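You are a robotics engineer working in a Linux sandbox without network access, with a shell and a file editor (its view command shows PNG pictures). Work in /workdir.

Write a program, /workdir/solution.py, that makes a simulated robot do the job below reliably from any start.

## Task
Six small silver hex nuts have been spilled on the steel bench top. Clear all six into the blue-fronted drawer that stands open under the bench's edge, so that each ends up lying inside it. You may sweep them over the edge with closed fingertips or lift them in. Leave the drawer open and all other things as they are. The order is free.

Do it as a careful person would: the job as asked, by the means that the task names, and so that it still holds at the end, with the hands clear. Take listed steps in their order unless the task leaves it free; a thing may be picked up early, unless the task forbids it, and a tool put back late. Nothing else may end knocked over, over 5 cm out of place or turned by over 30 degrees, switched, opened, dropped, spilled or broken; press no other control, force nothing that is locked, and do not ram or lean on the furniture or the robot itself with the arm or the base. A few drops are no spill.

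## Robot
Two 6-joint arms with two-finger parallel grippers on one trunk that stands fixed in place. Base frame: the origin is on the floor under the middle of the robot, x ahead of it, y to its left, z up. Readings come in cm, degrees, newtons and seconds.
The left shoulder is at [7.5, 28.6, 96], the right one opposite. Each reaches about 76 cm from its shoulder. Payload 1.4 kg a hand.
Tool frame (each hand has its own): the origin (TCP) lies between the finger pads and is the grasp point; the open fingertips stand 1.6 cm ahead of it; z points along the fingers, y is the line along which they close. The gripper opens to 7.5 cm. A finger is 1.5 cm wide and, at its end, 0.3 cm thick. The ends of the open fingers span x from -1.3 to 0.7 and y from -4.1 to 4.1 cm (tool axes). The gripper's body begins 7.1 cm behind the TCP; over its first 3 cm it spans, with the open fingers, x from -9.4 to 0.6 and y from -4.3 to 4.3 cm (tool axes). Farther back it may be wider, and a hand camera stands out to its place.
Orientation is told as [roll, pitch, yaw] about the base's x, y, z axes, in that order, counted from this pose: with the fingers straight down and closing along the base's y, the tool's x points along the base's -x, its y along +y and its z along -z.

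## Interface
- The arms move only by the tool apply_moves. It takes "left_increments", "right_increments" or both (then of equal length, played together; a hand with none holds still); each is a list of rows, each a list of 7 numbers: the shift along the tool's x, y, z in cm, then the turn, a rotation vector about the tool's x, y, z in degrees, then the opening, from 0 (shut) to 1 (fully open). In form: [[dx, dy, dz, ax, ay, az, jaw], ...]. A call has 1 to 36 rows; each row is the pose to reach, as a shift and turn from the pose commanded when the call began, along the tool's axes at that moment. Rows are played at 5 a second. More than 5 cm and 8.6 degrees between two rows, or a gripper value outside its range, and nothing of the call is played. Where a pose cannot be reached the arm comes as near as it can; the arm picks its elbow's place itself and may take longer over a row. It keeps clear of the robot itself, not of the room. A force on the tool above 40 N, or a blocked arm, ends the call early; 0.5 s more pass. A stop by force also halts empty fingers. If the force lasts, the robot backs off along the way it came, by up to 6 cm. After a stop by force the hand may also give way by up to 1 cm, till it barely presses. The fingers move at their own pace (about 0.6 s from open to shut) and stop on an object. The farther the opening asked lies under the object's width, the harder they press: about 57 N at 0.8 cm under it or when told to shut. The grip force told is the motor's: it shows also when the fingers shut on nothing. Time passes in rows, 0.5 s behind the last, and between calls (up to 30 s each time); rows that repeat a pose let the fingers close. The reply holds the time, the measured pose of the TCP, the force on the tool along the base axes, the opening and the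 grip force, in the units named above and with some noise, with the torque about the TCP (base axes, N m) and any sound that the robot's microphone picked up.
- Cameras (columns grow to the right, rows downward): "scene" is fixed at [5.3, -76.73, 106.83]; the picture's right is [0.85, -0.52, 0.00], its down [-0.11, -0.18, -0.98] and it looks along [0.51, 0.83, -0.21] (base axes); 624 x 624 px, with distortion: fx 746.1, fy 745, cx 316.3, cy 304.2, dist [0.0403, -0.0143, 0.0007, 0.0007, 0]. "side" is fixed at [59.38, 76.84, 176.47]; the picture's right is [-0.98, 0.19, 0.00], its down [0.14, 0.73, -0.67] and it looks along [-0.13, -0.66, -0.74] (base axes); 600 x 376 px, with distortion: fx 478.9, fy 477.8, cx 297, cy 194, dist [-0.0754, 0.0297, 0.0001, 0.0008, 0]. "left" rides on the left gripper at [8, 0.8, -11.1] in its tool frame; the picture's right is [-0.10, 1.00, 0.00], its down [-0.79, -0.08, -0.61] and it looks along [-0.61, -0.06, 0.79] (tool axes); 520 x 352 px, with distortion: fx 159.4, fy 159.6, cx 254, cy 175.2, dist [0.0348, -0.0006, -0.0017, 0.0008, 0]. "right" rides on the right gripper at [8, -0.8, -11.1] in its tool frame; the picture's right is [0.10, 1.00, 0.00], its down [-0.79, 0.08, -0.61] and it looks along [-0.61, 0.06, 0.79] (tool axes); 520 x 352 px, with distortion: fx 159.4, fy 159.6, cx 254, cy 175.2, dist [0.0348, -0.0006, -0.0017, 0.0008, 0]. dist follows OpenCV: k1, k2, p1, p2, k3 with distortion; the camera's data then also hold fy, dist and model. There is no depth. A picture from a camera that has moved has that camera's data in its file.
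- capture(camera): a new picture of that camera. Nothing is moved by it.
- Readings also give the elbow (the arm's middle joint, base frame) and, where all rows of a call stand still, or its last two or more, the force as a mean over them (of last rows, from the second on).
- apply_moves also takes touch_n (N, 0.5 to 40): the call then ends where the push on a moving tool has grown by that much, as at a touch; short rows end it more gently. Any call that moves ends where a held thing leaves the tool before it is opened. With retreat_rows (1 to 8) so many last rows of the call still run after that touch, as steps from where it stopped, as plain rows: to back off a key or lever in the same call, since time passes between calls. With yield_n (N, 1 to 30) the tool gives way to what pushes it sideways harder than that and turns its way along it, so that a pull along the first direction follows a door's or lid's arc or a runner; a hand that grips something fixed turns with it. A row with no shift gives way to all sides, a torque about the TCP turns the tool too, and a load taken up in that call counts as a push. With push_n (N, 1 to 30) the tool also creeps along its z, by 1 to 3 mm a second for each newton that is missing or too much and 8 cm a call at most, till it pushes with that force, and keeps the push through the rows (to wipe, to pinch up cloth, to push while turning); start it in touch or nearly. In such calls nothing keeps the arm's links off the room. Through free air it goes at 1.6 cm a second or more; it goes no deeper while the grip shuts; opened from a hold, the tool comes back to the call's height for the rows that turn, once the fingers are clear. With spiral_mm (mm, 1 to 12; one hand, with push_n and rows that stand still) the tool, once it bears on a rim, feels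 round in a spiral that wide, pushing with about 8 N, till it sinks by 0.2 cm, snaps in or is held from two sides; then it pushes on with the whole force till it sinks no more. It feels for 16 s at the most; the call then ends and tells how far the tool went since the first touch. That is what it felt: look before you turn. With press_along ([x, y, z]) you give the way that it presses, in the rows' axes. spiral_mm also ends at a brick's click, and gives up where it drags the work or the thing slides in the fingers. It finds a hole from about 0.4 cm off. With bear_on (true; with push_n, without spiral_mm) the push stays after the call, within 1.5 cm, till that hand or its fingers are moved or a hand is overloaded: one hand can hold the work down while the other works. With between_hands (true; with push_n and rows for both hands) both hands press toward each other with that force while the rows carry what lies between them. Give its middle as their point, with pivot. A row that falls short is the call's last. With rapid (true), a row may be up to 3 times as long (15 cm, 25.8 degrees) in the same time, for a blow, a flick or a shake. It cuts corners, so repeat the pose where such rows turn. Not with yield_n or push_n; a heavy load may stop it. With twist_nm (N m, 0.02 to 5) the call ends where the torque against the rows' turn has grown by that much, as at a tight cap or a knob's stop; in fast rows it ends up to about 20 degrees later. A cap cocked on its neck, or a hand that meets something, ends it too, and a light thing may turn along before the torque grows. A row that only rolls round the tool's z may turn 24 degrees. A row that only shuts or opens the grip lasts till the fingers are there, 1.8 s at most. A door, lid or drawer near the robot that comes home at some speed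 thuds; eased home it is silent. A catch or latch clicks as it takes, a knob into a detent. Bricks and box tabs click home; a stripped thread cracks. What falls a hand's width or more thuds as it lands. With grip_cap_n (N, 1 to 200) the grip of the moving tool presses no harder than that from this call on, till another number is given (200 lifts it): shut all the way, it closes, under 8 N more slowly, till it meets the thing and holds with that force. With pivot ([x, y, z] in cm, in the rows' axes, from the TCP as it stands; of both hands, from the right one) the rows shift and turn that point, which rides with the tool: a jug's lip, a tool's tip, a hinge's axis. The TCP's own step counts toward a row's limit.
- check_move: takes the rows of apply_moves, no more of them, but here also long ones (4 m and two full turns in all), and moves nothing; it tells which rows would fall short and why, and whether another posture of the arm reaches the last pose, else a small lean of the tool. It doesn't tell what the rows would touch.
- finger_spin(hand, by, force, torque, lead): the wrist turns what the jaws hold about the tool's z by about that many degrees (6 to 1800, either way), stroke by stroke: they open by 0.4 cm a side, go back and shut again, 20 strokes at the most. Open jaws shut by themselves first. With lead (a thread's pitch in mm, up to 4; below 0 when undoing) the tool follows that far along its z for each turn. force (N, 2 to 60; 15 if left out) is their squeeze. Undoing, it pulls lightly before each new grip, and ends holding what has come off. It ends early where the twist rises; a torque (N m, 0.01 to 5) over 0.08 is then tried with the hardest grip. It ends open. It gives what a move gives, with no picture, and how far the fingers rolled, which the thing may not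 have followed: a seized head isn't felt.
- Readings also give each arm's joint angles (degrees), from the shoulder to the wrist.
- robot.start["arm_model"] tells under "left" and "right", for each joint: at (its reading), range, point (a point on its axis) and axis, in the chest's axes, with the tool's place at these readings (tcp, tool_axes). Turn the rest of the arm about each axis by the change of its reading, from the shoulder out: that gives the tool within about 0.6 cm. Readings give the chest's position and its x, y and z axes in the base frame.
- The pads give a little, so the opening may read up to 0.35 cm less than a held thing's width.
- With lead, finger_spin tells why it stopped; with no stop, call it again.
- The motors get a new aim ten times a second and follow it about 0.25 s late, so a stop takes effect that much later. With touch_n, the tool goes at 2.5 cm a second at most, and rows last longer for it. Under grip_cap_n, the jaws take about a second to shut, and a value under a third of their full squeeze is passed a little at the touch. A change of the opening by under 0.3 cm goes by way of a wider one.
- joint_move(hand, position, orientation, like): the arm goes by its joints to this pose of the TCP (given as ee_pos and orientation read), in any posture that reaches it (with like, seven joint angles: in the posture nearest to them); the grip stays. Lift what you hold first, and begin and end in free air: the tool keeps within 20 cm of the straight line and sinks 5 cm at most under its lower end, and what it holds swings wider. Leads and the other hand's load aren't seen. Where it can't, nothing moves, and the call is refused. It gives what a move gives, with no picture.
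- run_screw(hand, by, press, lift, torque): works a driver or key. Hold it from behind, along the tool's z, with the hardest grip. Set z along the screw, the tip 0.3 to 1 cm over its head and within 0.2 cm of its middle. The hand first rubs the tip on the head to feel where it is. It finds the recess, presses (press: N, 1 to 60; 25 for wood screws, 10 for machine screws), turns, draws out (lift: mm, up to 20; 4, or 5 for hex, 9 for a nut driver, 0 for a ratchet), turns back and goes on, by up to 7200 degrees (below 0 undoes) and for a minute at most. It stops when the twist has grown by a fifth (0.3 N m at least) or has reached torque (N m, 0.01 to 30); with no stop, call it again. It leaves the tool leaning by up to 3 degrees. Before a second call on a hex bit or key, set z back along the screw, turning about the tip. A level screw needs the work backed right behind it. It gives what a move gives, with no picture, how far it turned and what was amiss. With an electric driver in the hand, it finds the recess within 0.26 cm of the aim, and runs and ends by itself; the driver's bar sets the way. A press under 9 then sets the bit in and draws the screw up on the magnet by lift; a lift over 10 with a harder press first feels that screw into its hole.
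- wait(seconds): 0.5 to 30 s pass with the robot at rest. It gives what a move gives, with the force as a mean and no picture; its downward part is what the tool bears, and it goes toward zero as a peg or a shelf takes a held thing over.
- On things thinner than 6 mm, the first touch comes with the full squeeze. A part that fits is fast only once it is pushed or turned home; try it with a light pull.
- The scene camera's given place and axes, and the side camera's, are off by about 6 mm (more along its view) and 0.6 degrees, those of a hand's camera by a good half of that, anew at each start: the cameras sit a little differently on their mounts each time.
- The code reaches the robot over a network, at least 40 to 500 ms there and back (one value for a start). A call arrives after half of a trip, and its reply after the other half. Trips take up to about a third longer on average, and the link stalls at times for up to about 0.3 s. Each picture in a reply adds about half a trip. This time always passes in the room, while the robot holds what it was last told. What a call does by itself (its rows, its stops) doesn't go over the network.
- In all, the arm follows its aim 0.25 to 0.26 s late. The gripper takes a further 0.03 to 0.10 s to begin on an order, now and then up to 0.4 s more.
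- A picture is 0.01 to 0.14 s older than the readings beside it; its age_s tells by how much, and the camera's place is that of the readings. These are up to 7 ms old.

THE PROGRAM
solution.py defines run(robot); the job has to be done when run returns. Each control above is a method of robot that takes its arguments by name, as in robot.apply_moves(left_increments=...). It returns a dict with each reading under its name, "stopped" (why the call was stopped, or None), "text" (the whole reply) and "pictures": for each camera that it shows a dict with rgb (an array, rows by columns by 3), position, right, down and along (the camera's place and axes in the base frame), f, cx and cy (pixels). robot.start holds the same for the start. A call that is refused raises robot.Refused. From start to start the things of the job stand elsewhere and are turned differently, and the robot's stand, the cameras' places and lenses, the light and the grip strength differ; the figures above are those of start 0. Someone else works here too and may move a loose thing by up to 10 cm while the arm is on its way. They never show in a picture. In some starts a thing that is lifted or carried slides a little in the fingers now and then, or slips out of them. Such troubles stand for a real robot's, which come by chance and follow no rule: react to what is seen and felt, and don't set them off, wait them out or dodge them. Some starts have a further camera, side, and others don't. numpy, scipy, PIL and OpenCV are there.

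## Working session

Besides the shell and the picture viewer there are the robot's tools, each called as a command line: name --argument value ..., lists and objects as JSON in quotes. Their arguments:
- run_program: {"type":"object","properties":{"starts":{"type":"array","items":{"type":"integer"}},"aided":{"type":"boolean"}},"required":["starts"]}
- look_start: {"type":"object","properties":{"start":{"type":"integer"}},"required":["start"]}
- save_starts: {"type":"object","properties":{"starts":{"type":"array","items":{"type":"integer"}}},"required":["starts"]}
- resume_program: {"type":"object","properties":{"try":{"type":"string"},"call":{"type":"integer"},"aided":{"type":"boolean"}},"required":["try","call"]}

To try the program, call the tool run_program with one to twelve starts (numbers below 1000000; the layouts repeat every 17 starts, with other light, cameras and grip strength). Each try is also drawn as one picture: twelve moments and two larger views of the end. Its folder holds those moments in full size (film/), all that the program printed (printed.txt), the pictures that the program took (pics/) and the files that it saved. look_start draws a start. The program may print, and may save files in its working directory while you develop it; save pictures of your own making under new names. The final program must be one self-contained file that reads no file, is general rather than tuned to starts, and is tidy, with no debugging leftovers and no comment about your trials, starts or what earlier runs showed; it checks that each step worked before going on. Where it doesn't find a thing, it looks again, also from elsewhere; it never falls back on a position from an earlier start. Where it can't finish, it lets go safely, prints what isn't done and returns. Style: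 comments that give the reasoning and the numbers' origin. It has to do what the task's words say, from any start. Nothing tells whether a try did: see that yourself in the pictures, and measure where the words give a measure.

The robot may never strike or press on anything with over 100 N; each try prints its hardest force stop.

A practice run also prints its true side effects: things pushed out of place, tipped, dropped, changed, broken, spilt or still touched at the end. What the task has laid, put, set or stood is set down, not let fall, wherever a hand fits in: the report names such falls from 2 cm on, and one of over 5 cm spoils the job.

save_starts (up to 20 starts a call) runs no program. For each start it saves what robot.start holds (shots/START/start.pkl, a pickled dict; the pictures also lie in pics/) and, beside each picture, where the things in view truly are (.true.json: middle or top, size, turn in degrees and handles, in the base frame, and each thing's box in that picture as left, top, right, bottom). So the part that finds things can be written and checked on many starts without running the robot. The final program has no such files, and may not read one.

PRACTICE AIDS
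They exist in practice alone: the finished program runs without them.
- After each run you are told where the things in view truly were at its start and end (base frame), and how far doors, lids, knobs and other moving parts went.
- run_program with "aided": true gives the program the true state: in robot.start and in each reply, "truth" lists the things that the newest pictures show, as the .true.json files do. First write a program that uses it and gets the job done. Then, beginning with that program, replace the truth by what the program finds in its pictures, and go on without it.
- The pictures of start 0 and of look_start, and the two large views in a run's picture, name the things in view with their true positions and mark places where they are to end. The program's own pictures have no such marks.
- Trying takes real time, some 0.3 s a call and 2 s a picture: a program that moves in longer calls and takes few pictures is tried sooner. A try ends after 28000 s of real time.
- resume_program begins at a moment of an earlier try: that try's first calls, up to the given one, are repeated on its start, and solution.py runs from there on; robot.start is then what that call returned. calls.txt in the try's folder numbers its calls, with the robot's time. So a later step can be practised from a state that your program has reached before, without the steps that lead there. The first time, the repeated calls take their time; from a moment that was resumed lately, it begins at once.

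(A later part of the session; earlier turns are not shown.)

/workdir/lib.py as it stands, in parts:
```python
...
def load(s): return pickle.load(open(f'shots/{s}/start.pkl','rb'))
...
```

View /workdir/v/a.png

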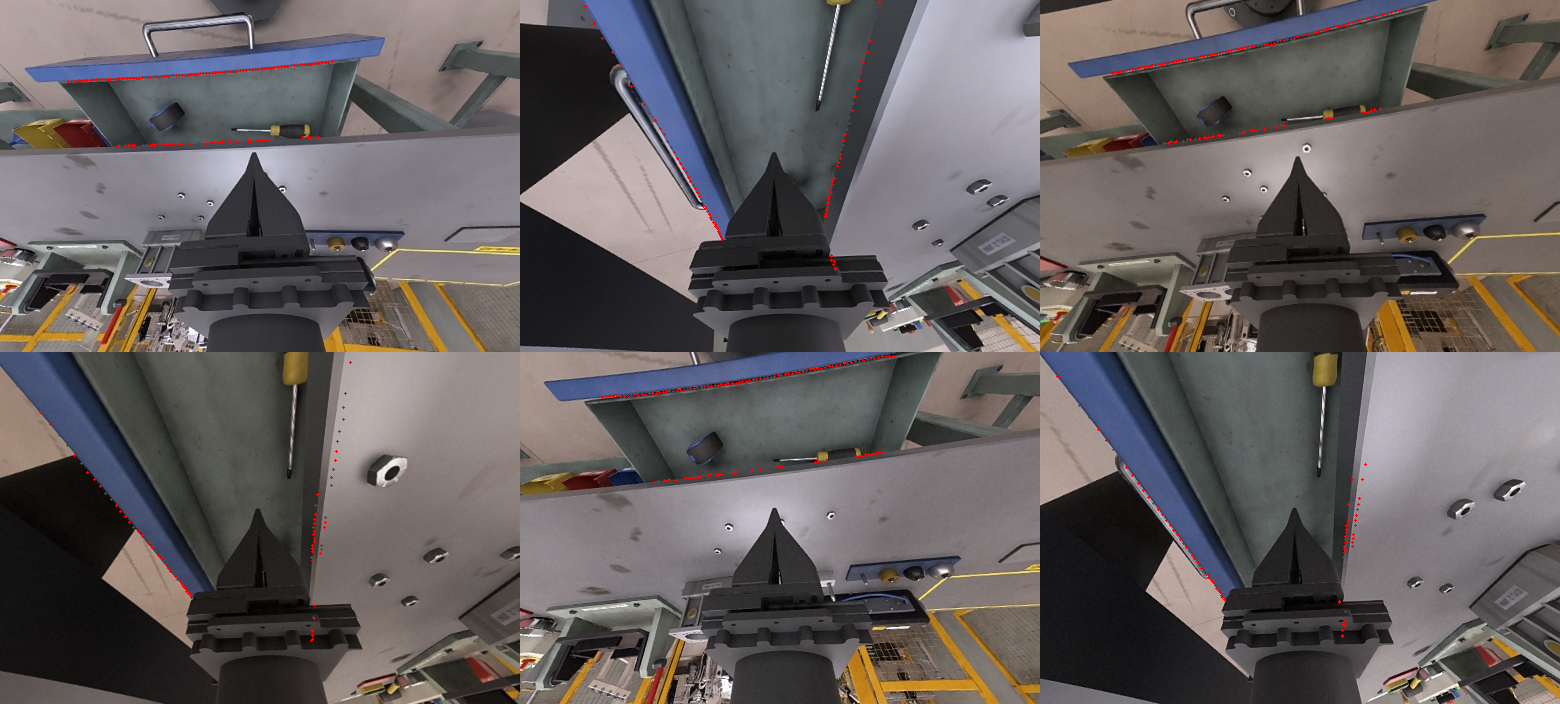

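```bash
cd /workdir && cat > main.py <<'E'
"""Clear six hex nuts from the bench top into the open drawer under its edge.

Each nut is pinched, carried low over the bench and set down on the drawer's
floor.  The readings of the hands are off by degrees and millimetres, so all is
measured with the hand cameras, which are rigid with the fingers, and heights
are found by touch.  Lengths are in cm and angles in degrees, in the base frame;
the robot stands square to the bench, whose edge therefore runs along y.
"""
import cv2
import numpy as np
from scipy.optimize import least_squares
from scipy.spatial.transform import Rotation

NUT_COUNT = 6
NUT_HEIGHT = 0.8          # an M10 nut: 1.6 across its flats, 1.85 across its corners
NUT_RADIUS = 0.93

# Sizes of the furniture, measured in pictures.  Where it stands is found anew.
FRONT_WIDTH = 54.6        # the blue drawer front
FRONT_THICKNESS = 1.9
FRONT_DROP = 3.4          # from the bench top down to the top of that front
FLOOR_DROP = 15.6         # from the bench top down to the drawer's floor

# The gripper, in tool axes.
FULL_OPENING = 7.5
TIP = np.array([0.5, 0.0, 1.6])       # the fingers' corner that touches first when they point forward
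PAD = np.array([0.05, 0.0, 1.25])     # middle of the part of the pads that is level with a nut
BODY = np.array([-3.0, 0.0, -8.5])    # middle of the 8.6 cm wide plate that carries the fingers
WRIST = np.array([-4.4, 0.0, -24.0])  # the wrist's pitch joint, from the arm model
FINGERS_DOWN = np.diag([-1.0, 1.0, -1.0])
UP = np.array([0.0, 0.0, 1.0])


class Trouble(Exception):
    """A step did not work; the message says which."""


def turn(vector):
    return Rotation.from_rotvec(vector, degrees=True).as_matrix()


def turn_vector(matrix):
    return Rotation.from_matrix(matrix).as_rotvec(degrees=True)


def attitude(tilt, heading=0.0):
    """Tool axes with the fingers `tilt` from straight down, towards `heading`."""
    return turn([0, 0, heading]) @ turn([0, -tilt, 0]) @ FINGERS_DOWN


def grid(xs, ys, z):
    return np.stack(np.broadcast_arrays(xs[:, None], ys[None, :], z), -1)


# ------------------------------------------------------------------ the hands

class Shot:
    """A hand camera's picture, with the tool pose that was read when it was taken."""

    def __init__(self, picture, tcp, axes):
        self.rgb = picture["rgb"].astype(np.float32)
        self.grey = self.rgb.mean(2)
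        # Ratios of colours do not depend on the light; 12 tames the grain of dark pixels.
        log = np.log(cv2.GaussianBlur(self.rgb, (0, 0), 0.7) + 12)
        self.lightness = log.mean(2)
        self.blueness = log[..., 2] - (log[..., 0] + log[..., 1]) / 2
        self.matrix = np.array([[picture["f"], 0, picture["cx"]],
                                [0, picture.get("fy", picture["f"]), picture["cy"]], [0, 0, 1.0]])
        self.dist = np.array(picture.get("dist", np.zeros(5)), float)
        self.place = np.array(picture["position"], float)
        self.frame = np.array([picture["right"], picture["down"], picture["along"]], float).T
        self.tcp, self.axes = tcp, axes


class View:
    """A shot's geometry, once the readings' error and the camera's mounting are allowed for.

    `error` is a turn about the TCP and a shift, both along the base axes; `mount`
    is the camera's shift along the tool axes.
    """

    def __init__(self, shot, error, mount):
        self.shot = shot
        fix = turn(error[:3])
        self.frame = fix @ shot.frame
        self.place = shot.tcp + error[3:] + fix @ (shot.place - shot.tcp + shot.axes @ mount)

    def pixels(self, points):
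        local = (points - self.place) @ self.frame
        depth = np.maximum(local[..., 2], 1e-3)
        x, y = (np.clip(local[..., k] / depth, -3, 3) for k in (0, 1))
        k1, k2, p1, p2, k3 = self.shot.dist
        r2 = x * x + y * y
        radial = 1 + r2 * (k1 + r2 * (k2 + r2 * k3))
        bent = np.stack([x * radial + 2 * p1 * x * y + p2 * (r2 + 2 * x * x),
                         y * radial + 2 * p2 * x * y + p1 * (r2 + 2 * y * y)], -1)
        return bent * np.diag(self.shot.matrix)[:2] + self.shot.matrix[:2, 2]

    def on_level(self, pixels, z):
        """The points at height z that these pixels show."""
        flat = cv2.undistortPoints(np.array(pixels, float).reshape(-1, 1, 2), self.shot.matrix, self.shot.dist)
        rays = np.c_[flat[:, 0], np.ones(len(flat))] @ self.frame.T
        return self.place + rays * ((z - self.place[2]) / rays[:, 2:])

    def sample(self, image, points):
        """The image's values at a grid of points, and which of those lie in the picture."""
        u, v = np.moveaxis(self.pixels(points).astype(np.float32), -1, 0)
        inside = (u > 0) & (v > 0) & (u < image.shape[1] - 1) & (v < image.shape[0] - 1)
        return cv2.remap(image, u, v, cv2.INTER_CUBIC, borderMode=cv2.BORDER_REPLICATE), inside


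class Hand:
    """One arm, steered by its fingertips (TIP) in corrected coordinates."""

    def __init__(self, robot, name):
        self.robot, self.name = robot, name
        self.side = 1 if name == "left" else -1
        self.reading = robot.start
        self.command = self.read_pose()   # rows count from the commanded pose, which no reply tells
        self.opening = FULL_OPENING
        self.error = np.zeros(6)          # the correction now in force, as in View
        self.bench_error = np.zeros(6)    # ... the one for work on the bench
        self.drawer_error = np.zeros(6)   # ... and the one for the sideways posture in the drawer
        self.mount = np.zeros(3)
        self.bench = None                 # the furniture, as this arm's readings place it
        self.touches = []                 # where the fingertips have met the bench top
        joints = np.array(robot.start["arm_model"][name]["point"]) + robot.start["chest position"]
        self.column = joints[0][:2]       # the arm's upright first axis
        self.shoulder = np.array([np.linalg.norm(joints[1][:2] - self.column), joints[1][2]])

    def read_pose(self):
        angles = self.reading[self.name + "_orientation"]
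        return (np.array(self.reading[self.name + "_ee_pos"], float),
                Rotation.from_euler("xyz", angles, degrees=True).as_matrix() @ FINGERS_DOWN)

    def corrected(self, tcp, axes):
        axes = turn(self.error[:3]) @ axes
        return tcp + self.error[3:] + axes @ TIP, axes

    @property
    def tip(self):
        return self.corrected(*self.read_pose())[0]

    @property
    def axes(self):
        return self.corrected(*self.read_pose())[1]

    @property
    def aim(self):
        return self.corrected(*self.command)[0]

    @property
    def width(self):
        return self.reading[self.name + "_gripper_width"]

    def move(self, tip, axes=None, opening=None, step=3.0, rest=1):
        """Go there in a straight line, `step` cm a row.  False if the call ended early or fell short."""
        tip0, axes0 = self.corrected(*self.command)
        swing = np.zeros(3) if axes is None else turn_vector(axes @ axes0.T)
        shift = np.asarray(tip, float) - tip0
        if opening is not None:
            self.opening = opening
        count = int(np.ceil(max(np.linalg.norm(shift) / step, np.linalg.norm(swing) / 6, 1) - 1e-6))
        poses = []
        for share in [k / count for k in range(1, count + 1)] + [1.0] * rest:
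            now = turn(swing * share) @ axes0
            poses.append((tip0 + shift * share - now @ TIP - self.error[3:], turn(-self.error[:3]) @ now))
        for first in range(0, len(poses), 36):
            tcp, frame = self.command
            part = poses[first:first + 36]
            rows = [np.r_[frame.T @ (p - tcp), turn_vector(frame.T @ a), self.opening / FULL_OPENING].tolist()
                    for p, a in part]
            self.reading = self.robot.apply_moves(**{self.name + "_increments": rows})
            if self.reading["stopped"] or "out of reach" in self.reading["text"]:
                self.command = self.read_pose()
                return False
            self.command = part[-1]
        return True

    def shift(self, by, **how):
        return self.move(self.aim + by, **how)

    def set_opening(self, opening):
        self.shift(np.zeros(3), opening=opening, rest=4)

    def feel_down(self, lowest):
        """Sink until something bears the hand, and rest on it lightly.

        Joint friction swamps the force readings, but the arm is soft (about
        4.5 N/cm), so a surface shows as the hand no longer following its aim.
        Friction alone holds it up to 1 cm above the aim.
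        """
        heights = [self.tip[2]]
        while self.tip[2] > lowest:
            if not self.shift(-0.5 * UP, step=0.25):
                raise Trouble("the hand was stopped on its way down")
            heights.append(self.tip[2])
            if len(heights) > 2 and heights[-3] - heights[-1] < 0.3 and self.tip[2] - self.aim[2] > 1.3:
                self.shift(0.8 * UP, step=0.4)
                return
        raise Trouble("no surface was felt where one was seen")

    def shoot(self):
        return Shot(self.robot.capture(camera=self.name)["pictures"][self.name], *self.read_pose())

    def view(self, shot=None):
        return View(shot or self.shoot(), self.error, self.mount)

    def top_at(self, xy):
        """The bench top's height in this arm's readings, which sag more the farther it reaches."""
        if not self.touches:
            return self.bench.top
        touches = np.array(self.touches)
        weights = 1 / (np.sum((touches[:, :2] - xy) ** 2, 1) + 4) ** 2
        return float(weights @ touches[:, 2] / weights.sum())

    def park(self):
        """Up and out to the arm's own side, where the other arm has the bench to itself."""
        self.move([27, self.side * 34, self.shoulder[1] + 2], attitude(8))


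# ----------------------------------------------------- finding bench and drawer

class Bench:
    """x of the bench's edge and of the drawer front's inner face, y of the drawer's middle, z of the top."""

    def __init__(self, edge, front, middle, top):
        self.edge, self.front, self.middle, self.top = edge, front, middle, top

    def feature(self, name):
        """A straight, level edge: the axis across it, its place on that axis and its height."""
        rim = self.top - FRONT_DROP
        return {"edge": (0, self.edge, self.top),
                "inner": (0, self.front, rim),
                "outer": (0, self.front - FRONT_THICKNESS, rim),
                "left end": (1, self.middle + FRONT_WIDTH / 2, rim),
                "right end": (1, self.middle - FRONT_WIDTH / 2, rim)}[name]

    def misses(self, view, sightings):
        """How far the sighted pixels lie off their edges."""
        misses = []
        for name, pixels in sightings.items():
            axis, place, z = self.feature(name)
            misses.extend(view.on_level(pixels, z)[:, axis] - place)
        return np.array(misses)


def steps_up(view, image, points):
    """For each column of a grid of points: where the image rises most steeply, and by how much."""
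    values, inside = view.sample(image, points)
    k = np.arange(-12.0, 13.0)
    kernel = k * np.exp(-k * k / 50)
    rise = cv2.filter2D(values, -1, (kernel / kernel[k > 0].sum())[:, None])
    rise *= cv2.erode(inside.astype(np.uint8), np.ones((13, 1)))
    return points[rise.argmax(0), np.arange(points.shape[1])], rise.max(0)


def find_line(view, bench, name, margin):
    """Two pixels on one of the long edges, sought within `margin` of where it is expected; or None."""
    shot = view.shot
    # The blue stands about 0.4 above its surroundings, the lit top about 0.3 above the slab's face.
    image, least = {"edge": (shot.lightness, 0.06), "inner": (-shot.blueness, 0.12),
                    "outer": (shot.blueness, 0.12)}[name]
    _, x, z = bench.feature(name)
    points, rise = steps_up(view, image, grid(x + np.arange(-margin, margin, 0.05),
                                              bench.middle + np.arange(-23, 23, 0.5), z))
    points = points[rise > least]
    on_line = np.zeros(len(points), bool)
    for k, a in enumerate(points):
        for b in points[k + 10::4]:
            slope = (b[0] - a[0]) / (b[1] - a[1])
            near = np.abs(points[:, 0] - a[0] - slope * (points[:, 1] - a[1])) < 0.15
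            if near.sum() > on_line.sum():
                on_line = near
    if on_line.sum() < 20:
        return None
    line = np.polyfit(points[on_line, 1], points[on_line, 0], 1)
    ys = np.percentile(points[on_line, 1], [10, 90])
    return view.pixels(np.c_[np.polyval(line, ys), ys, [z, z]])


def find_edges(view, bench, margin):
    """The bench's edge, and that top edge of the blue front which is its outline from here."""
    rim = "inner" if view.place[0] < bench.front else "outer"
    lines = {name: find_line(view, bench, name, margin) for name in ("edge", rim)}
    if any(pixels is None for pixels in lines.values()):
        raise Trouble("the edges of bench and drawer were not seen")
    return lines


def find_ends(view, bench):
    """A pixel on either end of the blue front's top face."""
    ends = {}
    for name, inward in (("left end", -1), ("right end", 1)):
        _, y, z = bench.feature(name)
        strip = grid(bench.front - np.linspace(0.5, 1.3, 5), y + inward * np.arange(-7, 7, 0.05), z)
        points, rise = steps_up(view, view.shot.blueness, strip.transpose(1, 0, 2))
        if np.median(rise) < 0.1:
            raise Trouble("the ends of the drawer front were not seen")
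        ends[name] = view.pixels(np.median(points, 0)[None])
    return ends


def guess_bench(view):
    """A first idea from the largest blue patch, whose known width tells how far below it is."""
    count, labels, stats, _ = cv2.connectedComponentsWithStats((view.shot.blueness > 0.22).astype(np.uint8))
    if count < 2 or stats[1:, cv2.CC_STAT_AREA].max() < 1000:
        raise Trouble("no blue drawer front was seen")
    pixels = np.argwhere(labels == 1 + stats[1:, cv2.CC_STAT_AREA].argmax())[:, ::-1]
    rays = view.on_level(pixels, view.place[2] - 1) - view.place
    points = view.place + rays * FRONT_WIDTH / np.ptp(rays[:, 1])
    front = np.median(points[:, 0]) + FRONT_THICKNESS / 2
    # A drawer that takes the hand stands out by some 12 cm; the search round this is wide.
    return Bench(front + 12, front, (points[:, 1].min() + points[:, 1].max()) / 2, points[0, 2] + FRONT_DROP)


def fit_bench(hand, seen):
    """The furniture's place and the hand's turn error that suit all (shot, sightings) in `seen`."""
    before = np.array([hand.bench.edge, hand.bench.front, hand.bench.middle, hand.bench.top])

    def residuals(x):
        error = np.r_[x[:3], 0, 0, 0]
        misses = [Bench(*x[3:]).misses(View(shot, error, hand.mount), found) for shot, found in seen]
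        # Edges are good to 1.5 mm and the readings to 3 degrees; the last term only keeps the fit bounded.
        return np.r_[np.concatenate(misses) / 0.15, x[:3] / 3, (x[3:] - before) / 5]

    fit = least_squares(residuals, np.r_[hand.error[:3], before])
    if np.abs(fit.fun).max() > 5:
        raise Trouble("the edges that were seen do not fit a drawer")
    hand.error, hand.bench = np.r_[fit.x[:3], 0, 0, 0], Bench(*fit.x[3:])


def locate_bench(hand):
    """Look at the drawer from two heights: that tells its place apart from the hand's own tilt."""
    for x, y in ((26, 4), (24, 1), (29, 8)):
        hand.error = np.zeros(6)
        hand.move([x, hand.side * y, hand.shoulder[1] + 1.5], attitude(0), opening=0)
        high = hand.shoot()
        try:
            hand.bench = guess_bench(hand.view(high))
            fit_bench(hand, [(high, find_edges(hand.view(high), hand.bench, 8))])
            view = hand.view(high)
            seen = [(high, {**find_edges(view, hand.bench, 2), **find_ends(view, hand.bench)})]
            fit_bench(hand, seen)
            hand.move([hand.bench.front + 4, hand.side * y, hand.bench.top + 4], attitude(0))
            low = hand.shoot()
            fit_bench(hand, seen + [(low, find_edges(hand.view(low), hand.bench, 4))])
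        except Trouble as trouble:
            print(f"{hand.name} hand: {trouble}; looking again")
            continue
        hand.bench_error, hand.drawer_error = hand.error.copy(), hand.error.copy()
        return
    raise Trouble("the open drawer was not found")


def find_fingertip(shot, near):
    """The pixel of the black finger's point that lies near this one, or None."""
    left, top = (int(round(c)) - 16 for c in near)
    patch = cv2.resize(shot.grey[top:top + 33, left:left + 33], None, fx=4, fy=4, interpolation=cv2.INTER_CUBIC)
    dark, light = np.percentile(patch[-16:], 10), np.median(patch[:66])
    _, labels = cv2.connectedComponents((patch < (dark + light) / 2).astype(np.uint8))
    if light < 1.6 * dark or not labels[-1].any():
        return None
    rows, columns = np.nonzero(labels == np.bincount(labels[-1][labels[-1] > 0]).argmax())
    # The finger comes in from below and ends in a point; anything blunter has merged with it.
    if rows.min() == 0 or np.ptp(columns[rows < rows.min() + 16]) > 32:
        return None
    point = np.array([columns[rows < rows.min() + 4].mean(), rows.min()])
    return (point + 0.5) / 4 - 0.5 + [left, top]


def calibrate_mount(hand, shot):
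    """Find how the camera sits on the gripper from the open fingertips, seen against the bench."""
    half = hand.width / 2 + 0.1       # the points lie 0.1 outside the pads' faces
    tips = shot.tcp + (TIP + [[0, -half, 0], [0, half, 0]]) @ shot.axes.T

    def expected(mount):
        return View(shot, np.zeros(6), mount).pixels(tips)

    found = [find_fingertip(shot, pixel) for pixel in expected(np.zeros(3))]
    if any(pixel is None for pixel in found):
        return None
    fit = least_squares(lambda mount: (expected(mount) - found).ravel(), np.zeros(3))
    return fit.x if np.abs(fit.fun).max() < 1.2 and np.linalg.norm(fit.x) < 1.8 else None


# ----------------------------------------------------------------- finding nuts

def circle(centre, radius, angles):
    return centre + radius * np.c_[np.cos(angles), np.sin(angles), np.zeros(len(angles))][None]


def looks_like_nut(view, centre):
    """Is this dark spot in a small metal thing on plain ground, not a stain or a hole in a fixture?"""
    away = np.arctan2(*(centre - view.place)[1::-1])
    # The nut's side hides the ground on the camera's side, so that part of the circle is left out.
    ground = view.sample(view.shot.rgb, circle(centre, 1.7, away + np.radians(np.arange(-120, 121, 12))))[0][0]
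    level = np.median(ground.mean(1))
    plain = np.mean(np.abs(ground.mean(1) - level) < 0.18 * level)
    colour = np.median(ground, 0)
    around = np.radians(np.arange(0, 360, 15))
    face = view.sample(view.shot.grey, circle(centre, 0.65, around))[0]
    flank = view.sample(view.shot.grey, circle(centre, 1.05, around))[0]
    shine = np.percentile(face, 90) / level - 1
    shade = 1 - np.percentile(flank, 5) / level
    return level > 55 and np.ptp(colour) < 0.3 * level and plain > 0.6 and shine > -0.05 and shine + shade > 0.25


def find_nuts(view, top, xs, ys):
    """Middles (x, y) of the nuts on a level surface at height `top`, within these ranges.

    The picture is redrawn as if from above, 1 mm a pixel.  A nut's face may be
    brighter or duller than the bench, but its bore is darker than the face all round.
    """
    points = grid(np.arange(*xs, 0.1), np.arange(*ys, 0.1), top + NUT_HEIGHT)
    flat, inside = view.sample(view.shot.grey, points)
    smooth = cv2.GaussianBlur(flat, (0, 0), 0.8)
    offsets = np.round(circle(np.zeros(3), 6.3, np.radians(np.arange(0, 360, 30)))[0, :, :2]).astype(int)
    face = np.sort([np.roll(smooth, offset, (0, 1)) for offset in offsets], 0)[:2].mean(0)
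    score = (face - cv2.GaussianBlur(flat, (0, 0), 1.3)) / (np.abs(face) + 20)
    score *= cv2.erode(inside.astype(np.uint8), np.ones((15, 15)), borderValue=0)
    peaks = (score == cv2.dilate(score, np.ones((13, 13)))) & (score > 0.2)
    nuts = []
    for centre in points[peaks][np.argsort(-score[peaks])]:
        if looks_like_nut(view, centre) and not any(hidden_by(view, nut, centre) for nut in nuts):
            nuts.append(centre)
    return [nut[:2] for nut in nuts]


def hidden_by(view, nut, point):
    """Does the line of sight through `point` meet this nut (its face or its dark flank)?"""
    ray = point - view.place
    below = point + np.linspace(0, NUT_HEIGHT, 9)[:, None] * ray / -ray[2]
    return np.linalg.norm(below[:, :2] - nut[:2], axis=1).min() < NUT_RADIUS + 0.3


def survey(hand, across):
    """The nuts that this hand sees from above the bench, `across` cm to its side of the drawer's middle."""
    bench, nuts = hand.bench, []
    hand.error = hand.bench_error
    y = bench.middle + hand.side * across
    shots = []
    # A high look covers the first 25 cm of the bench, a lower one the strip behind that.
    for depth, height, tilt in ((4, 16, 18), (15, 11, 30)):
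        hand.move([bench.edge + depth, y, bench.top + height], attitude(tilt), opening=FULL_OPENING)
        shots.append(hand.shoot())
    mounts = [m for m in (calibrate_mount(hand, shot) for shot in shots) if m is not None]
    if mounts and not hand.mount.any():
        hand.mount = mounts[0]
    for shot in shots[::-1]:
        found = find_nuts(hand.view(shot), bench.top, (bench.edge - 2, bench.edge + 33), (y - 22, y + 22))
        nuts += [nut for nut in found if all(np.linalg.norm(nut - other) > 2.5 for other in nuts)]
    return nuts


# ------------------------------------------------------------ picking a nut up

def direction(heading):
    return np.array([np.cos(np.radians(heading)), np.sin(np.radians(heading))])


def plan_grasp(hand, nut, others, attempt):
    """Tool axes and opening for this nut."""
    outward = nut - hand.column
    radial = np.degrees(np.arctan2(outward[1], outward[0]))
    # Fixtures stand at the back of the bench; there the gripper's body must lean away from them.
    least_tilt = np.interp(nut[0] - hand.bench.edge, [14, 25], [25, 42])
    options = []
    for swing in range(-40, 41, 10):
        for tilt in np.linspace(least_tilt, 45, 9):
            axes = attitude(tilt, radial + swing)
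            wrist = np.r_[nut, hand.bench.top] + axes @ (WRIST - TIP)
            stretch = np.linalg.norm([np.linalg.norm(wrist[:2] - hand.column), wrist[2]] - hand.shoulder)
            if stretch < 46:
                break
        for opening in (4.5, 3.8, 3.2):
            fingers = [nut + side * (opening / 2 + 0.2) * axes[:2, 1] for side in (-1, -0.5, 0.5, 1)]
            room = min([np.linalg.norm(finger - other) for finger in fingers for other in others], default=9)
            cost = (abs(swing - (0, 20, -20)[attempt % 3]) / 40 + (4.5 - opening) / 2
                    + 3 * max(0, 2.4 - room) + max(0, stretch - 48))
            options.append((cost, stretch, axes, opening))
    _, stretch, axes, opening = min(options, key=lambda option: option[0])
    if stretch > 51.3:
        raise Trouble("the nut lies out of reach")
    return axes, opening


def nuts_near(hand, xy, top, reach):
    """The nuts that a new picture shows within `reach` of xy, the nearest first."""
    xs = (max(xy[0] - reach - 1, hand.bench.edge - 2.5), xy[0] + reach + 1)
    nuts = find_nuts(hand.view(), top, xs, (xy[1] - reach - 1, xy[1] + reach + 1))
    nuts = [nut for nut in nuts if np.linalg.norm(nut - xy) < reach]
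    return sorted(nuts, key=lambda nut: np.linalg.norm(nut - xy))


def pad_offset(hand, nut):
    """The level shift that would bring the pads' middle to the nut."""
    return np.r_[nut - (hand.tip + hand.axes @ (PAD - TIP))[:2], 0]


def pick(hand, nut, others, attempt):
    """Pinch the nut that was seen about here, and lift it."""
    hand.error = hand.bench_error
    for _ in range(3):
        axes, opening = plan_grasp(hand, nut, others, attempt)
        top = hand.top_at(nut)
        hand.move(np.r_[nut, top + 4.5], axes, opening)
        seen = nuts_near(hand, nut, top, 12)
        if not seen:
            raise Trouble("the nut is not where it was seen")
        moved = np.linalg.norm(seen[0] - nut)
        nut, others = seen[0], seen[1:]
        if moved < 2.5:
            break
    hand.move(np.r_[(hand.aim + pad_offset(hand, nut))[:2], top + 1.2], step=0.8)
    for _ in range(4):
        hand.shift(pad_offset(hand, nut) - 0.5 * UP, step=0.4)
        hand.feel_down(top - 3)
        top = hand.tip[2]
        seen = nuts_near(hand, nut, top, 5)
        if not seen:
            raise Trouble("the nut is not between the fingers")
        nut = seen[0]
        offset = pad_offset(hand, nut)
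        sideways = offset @ hand.axes[:, 1]
        if abs(sideways) < 0.6 and np.linalg.norm(offset - sideways * hand.axes[:, 1]) < 0.3:
            break
        hand.move(np.r_[hand.aim[:2], top + 2.5], step=0.8)
        hand.move(np.r_[(hand.aim + offset)[:2], top + 0.7], step=0.5)
    hand.touches.append(hand.tip)
    hand.set_opening(0)
    hand.move(np.r_[hand.aim[:2], top + 3.5], step=0.8)
    if not holds(hand):
        raise Trouble("the fingers did not keep the nut")


def holds(hand):
    return hand.opening == 0 and hand.width > 0.4


# -------------------------------------------------- setting it down in the drawer

def sight_gap(hand):
    """Correct the hand's pose by the two edges of the gap that it hangs over."""
    shot = hand.shoot()
    found = find_edges(hand.view(shot), hand.bench, 3)
    before = hand.error

    def residuals(error):
        misses = hand.bench.misses(View(shot, error, hand.mount), found)
        return np.r_[misses / 0.08, (error - before) / [2, 2, 2, 0.8, 0.8, 0.6]]

    fit = least_squares(residuals, before)
    if np.abs(fit.fun).max() > 4:
        raise Trouble("the gap is not where it was")
    hand.error = hand.drawer_error = fit.x
    return hand.view(shot)


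def set_down(hand, spot):
    """Carry the nut to the drawer and let go of it on the floor, `spot` cm to the left of its middle."""
    bench = hand.bench
    axes = turn([0, -10, 0]) @ attitude(15, -90 * hand.side)
    x = (bench.edge + bench.front) / 2 - (axes @ (BODY - TIP))[0]
    y = bench.middle + spot
    floor = bench.top - FLOOR_DROP
    hand.error = hand.drawer_error
    hand.move([bench.edge + 2, y, bench.top + 3.5], axes, step=2)
    if not holds(hand):
        raise Trouble("the nut slipped out over the bench")
    hand.move([x - 1, y, bench.top + 3], axes, step=2)
    hand.move([x - 0.5, y, bench.top - 4], axes, step=1.5)
    sight_gap(hand)
    hand.move([x - 0.5, y, floor + 6], axes, step=1.2)
    hand.move([x + hand.aim[0] - hand.tip[0], y, floor + 1.8], axes, step=1.0)
    hand.feel_down(floor - 2)
    hand.set_opening(3.2)
    hand.move([x - 0.5, y, floor + 6], axes, step=1.2)
    hand.move([x - 0.5, y, bench.top + 5], axes, step=2)


def run(robot):
    hands = [Hand(robot, "left"), Hand(robot, "right")]
    for hand in hands:
        hand.park()
    spots = list(np.arange(-5.5, 12.1, 2.5))
    for hand in hands:
        locate_bench(hand)
        nuts = survey(hand, 10)
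        print(hand.name, np.round(nuts, 1).tolist())
        mine = sorted([n for n in nuts if n[1] > 0 or hand.side < 0], key=lambda n: n[0])
        for nut in mine:
            nuts = [n for n in nuts if n is not nut]
            try:
                pick(hand, nut, nuts, 0)
                set_down(hand, spots.pop(-1 if hand.side > 0 else 0))
            except Trouble as trouble:
                print(f"{hand.name} hand: {trouble}")
                hand.move(np.r_[hand.aim[:2], hand.bench.top + 6])
        hand.park()
E
cat > dev.py <<'E'


# ---- practice wrapper
import pickle as _pk
np.set_printoptions(precision=2,suppress=True,linewidth=200)
_log=open('dev.txt','w'); _shots=[]; _S={'truth':[],'n':0}
def _p(*a): print(*a,file=_log,flush=True)
class _R:
    def __init__(s,r): s.r=r; s.start=r.start; s.Refused=r.Refused; _S['truth']=r.start.get('truth',[])
    def __getattr__(s,n):
        def f(**k):
            L=getattr(s.r,n)(**k); _S['n']+=1
            if 'truth' in L: _S['truth']=L['truth']
            if n=='capture': _S['pic']=L['pictures'][k['camera']]
            extra=[l for l in L['text'].split('\n') if any(w in l for w in('out of reach','sound','hear','thud','micro','click'))]
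            if L['stopped'] or extra: _p('   !!',_S['n'],L['stopped'],extra)
            return L
        return f
def _nuts(): return np.array([t['centre'] for t in _S['truth'] if t['name']=='nut']).reshape(-1,3)
_mv=Hand.move
def _move(s,*a,**k):
    r=_mv(s,*a,**k); _p('   mv',_S['n'],s.name[0],s.reading['clock'],'aim',s.aim,'lag',s.tip-s.aim,'F',s.reading[s.name+'_wrist_force'],'w',s.width); return r
Hand.move=_move
_sh=Hand.shoot
def _shoot(s):
    import sys
    r=_sh(s); f=sys._getframe(1); names=[]
    while f and len(names)<5: names.append(f.f_code.co_name); f=f.f_back
    _shots.append(dict(hand=s.name,pic=_S['pic'],tcp=r.tcp,axes=r.axes,error=s.error.copy(),mount=s.mount.copy(),truth=_S['truth'],who=names,width=s.width,n=_S['n'],bench=vars(s.bench).copy() if s.bench else None,finds=[])); r.rec=_shots[-1]; return r
Hand.shoot=_shoot
def _wrap(name,post):
    if name not in globals(): return
    f=globals()[name]
    def g(*a,**k):
        try: r=f(*a,**k)
        except Trouble as e: _p(name,'TROUBLE',_S['n'],e); raise
        post(r,*a); return r
    globals()[name]=g
def _fn(r,view,top,xs,ys,*a): view.shot.rec['finds'].append(dict(place=view.place,frame=view.frame,top=top,xs=xs,ys=ys,nuts=r))
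_wrap('find_nuts',_fn)
_wrap('locate_bench',lambda r,h:_p('BENCH',h.name,np.array(list(vars(h.bench).values())),h.error[:3]))
_wrap('calibrate_mount',lambda r,h,*s:_p('MOUNT',h.name,r,h.mount))
_wrap('sight_gap',lambda r,h:_p('GAP',_S['n'],h.name,h.error))
_wrap('nuts_near',lambda r,h,xy,top,reach:_p('NEAR',_S['n'],h.name,'top %.2f'%top,len(r),r and (r[0],'off',(lambda o:np.array([np.cross(h.axes[:,1],UP)@o,h.axes[:,1]@o]))(pad_offset(h,r[0])))))
_wrap('pick',lambda r,h,*a:_p('PICKED',_S['n'],h.name,'w',h.width,'tip',h.tip,[(t['centre'],t['tilt']) for t in _S['truth'] if t['name']=='nut' and t['centre'][2]>83]))
_fd=Hand.feel_down
def _feel(s,*a):
    r=_fd(s,*a); _p('FELT',_S['n'],s.name,s.tip,'rel top %.2f'%(s.tip[2]-s.bench.top),[(t['centre'],t['foot_top_z'][0]) for t in _S['truth'] if t['name']=='nut' and t['tilt']>5 and t['tilt']<175])
    if SCENE and s.tip[2]<75: s.robot.capture(camera='scene')
    return r
Hand.feel_down=_feel
SCENE=False
_run=run
def run(robot):
    try: _run(_R(robot))
    finally: _pk.dump(_shots,open('shots.pkl','wb'))
E
cat main.py dev.py > solution.py; echo "SCENE=True" >> solution.py
cat > t1.py <<'E'
import main as M, pickle, numpy as np, json, glob, sys
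np.set_printoptions(precision=1,suppress=True)
class R: pass
for s in map(int,sys.argv[1:]):
    r=R(); r.start=pickle.load(open(f'shots/{s}/start.pkl','rb'))
    d=[t for f in glob.glob(f'shots/{s}/pics/*.true.json') for t in json.load(open(f))['things'] if 'now' in t][0]['centre']
    for n in('left','right'):
        h=M.Hand(r,n); sh=M.Shot(r.start['pictures'][n],*h.read_pose())
        if abs(sh.tcp[1])>16: continue
        try:
            h.bench=M.guess_bench(h.view(sh)); M.fit_bench(h,[(sh,M.find_edges(h.view(sh),h.bench,8))])
            v=h.view(sh); M.fit_bench(h,[(sh,{**M.find_edges(v,h.bench,2),**M.find_ends(v,h.bench)})])
            b=h.bench; print(s,n,np.array([b.edge-d[0]+.6,b.edge-b.front,b.middle-d[1],b.top]),h.error[:3],M.calibrate_mount(h,sh))
        except M.Trouble as e: print(s,n,e,sh.tcp)
E
python3 t1.py $(seq 0 16)
```

```text
0 left [-1.7 11.6  1.2 82.7] [-2.6 -0.   1.1] None
1 left [-1.2 11.8 -0.5 82.3] [ 1.5 -0.  -4.3] [-0.5 -0.   0.4]
1 right the ends of the drawer front were not seen [ 31.  -12.1  98.5]
2 left the ends of the drawer front were not seen [30.1 14.2 98.4]
2 right the ends of the drawer front were not seen [ 31.  -12.1  98.5]
4 left the ends of the drawer front were not seen [31.5 10.8 98.5]
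4 right [ 1.5 12.2  0.2 82. ] [-0.4  0.  -0.1] None
5 left [ 0.3 12.  -0.1 81.5] [-0.4 -0.  -0.5] None
6 left the ends of the drawer front were not seen [29.7 15.  98.5]
7 right [-0.7 11.9  0.7 82. ] [-1.3  0.  -2.6] None
8 left [-0.5 11.9  0.2 82. ] [-1.3 -0.   2.7] [-0.8  0.2  0.3]
8 right [-0.1 11.9  0.3 82.5] [-0.6  0.1 -2.9] None
9 left the ends of the drawer front were not seen [31.2 11.8 98.5]
9 right the ends of the drawer front were not seen [ 30.9 -12.9  98.5]
10 right [-1.2 11.8  0.  82.2] [-3.   0.   7.1] [-0.3  0.2 -0.1]
11 left [-1.2 11.8 -1.3 82.9] [3.3 0.2 2.1] [-0.6  0.   0.5]
11 right the ends of the drawer front were not seen [ 31.8 -10.2  98.5]
12 left [ 0.2 12.   0.5 81.9] [-0.2 -0.  -3.4] [-0.2 -0.4  0.2]
12 right [ 0.2 11.9  1.3 81.9] [-2.9  0.1 -0.4] None
13 left the ends of the drawer front were not seen [30.1 13.9 98.5]
14 left [-0.3 12.  -1.3 82.4] [0.6 0.1 1.8] None
15 left the ends of the drawer front were not seen [30.6 13.2 98.5]
15 right the ends of the drawer front were not seen [ 31.2 -11.9  98.4]
16 left [-1.3 11.9  0.2 82.6] [ 0.3 -0.  -2.7] [-0.4 -0.   0.2]
16 right [ 0.6 12.  -0.  81.8] [ 0.4 -0.  -0.3] None
```

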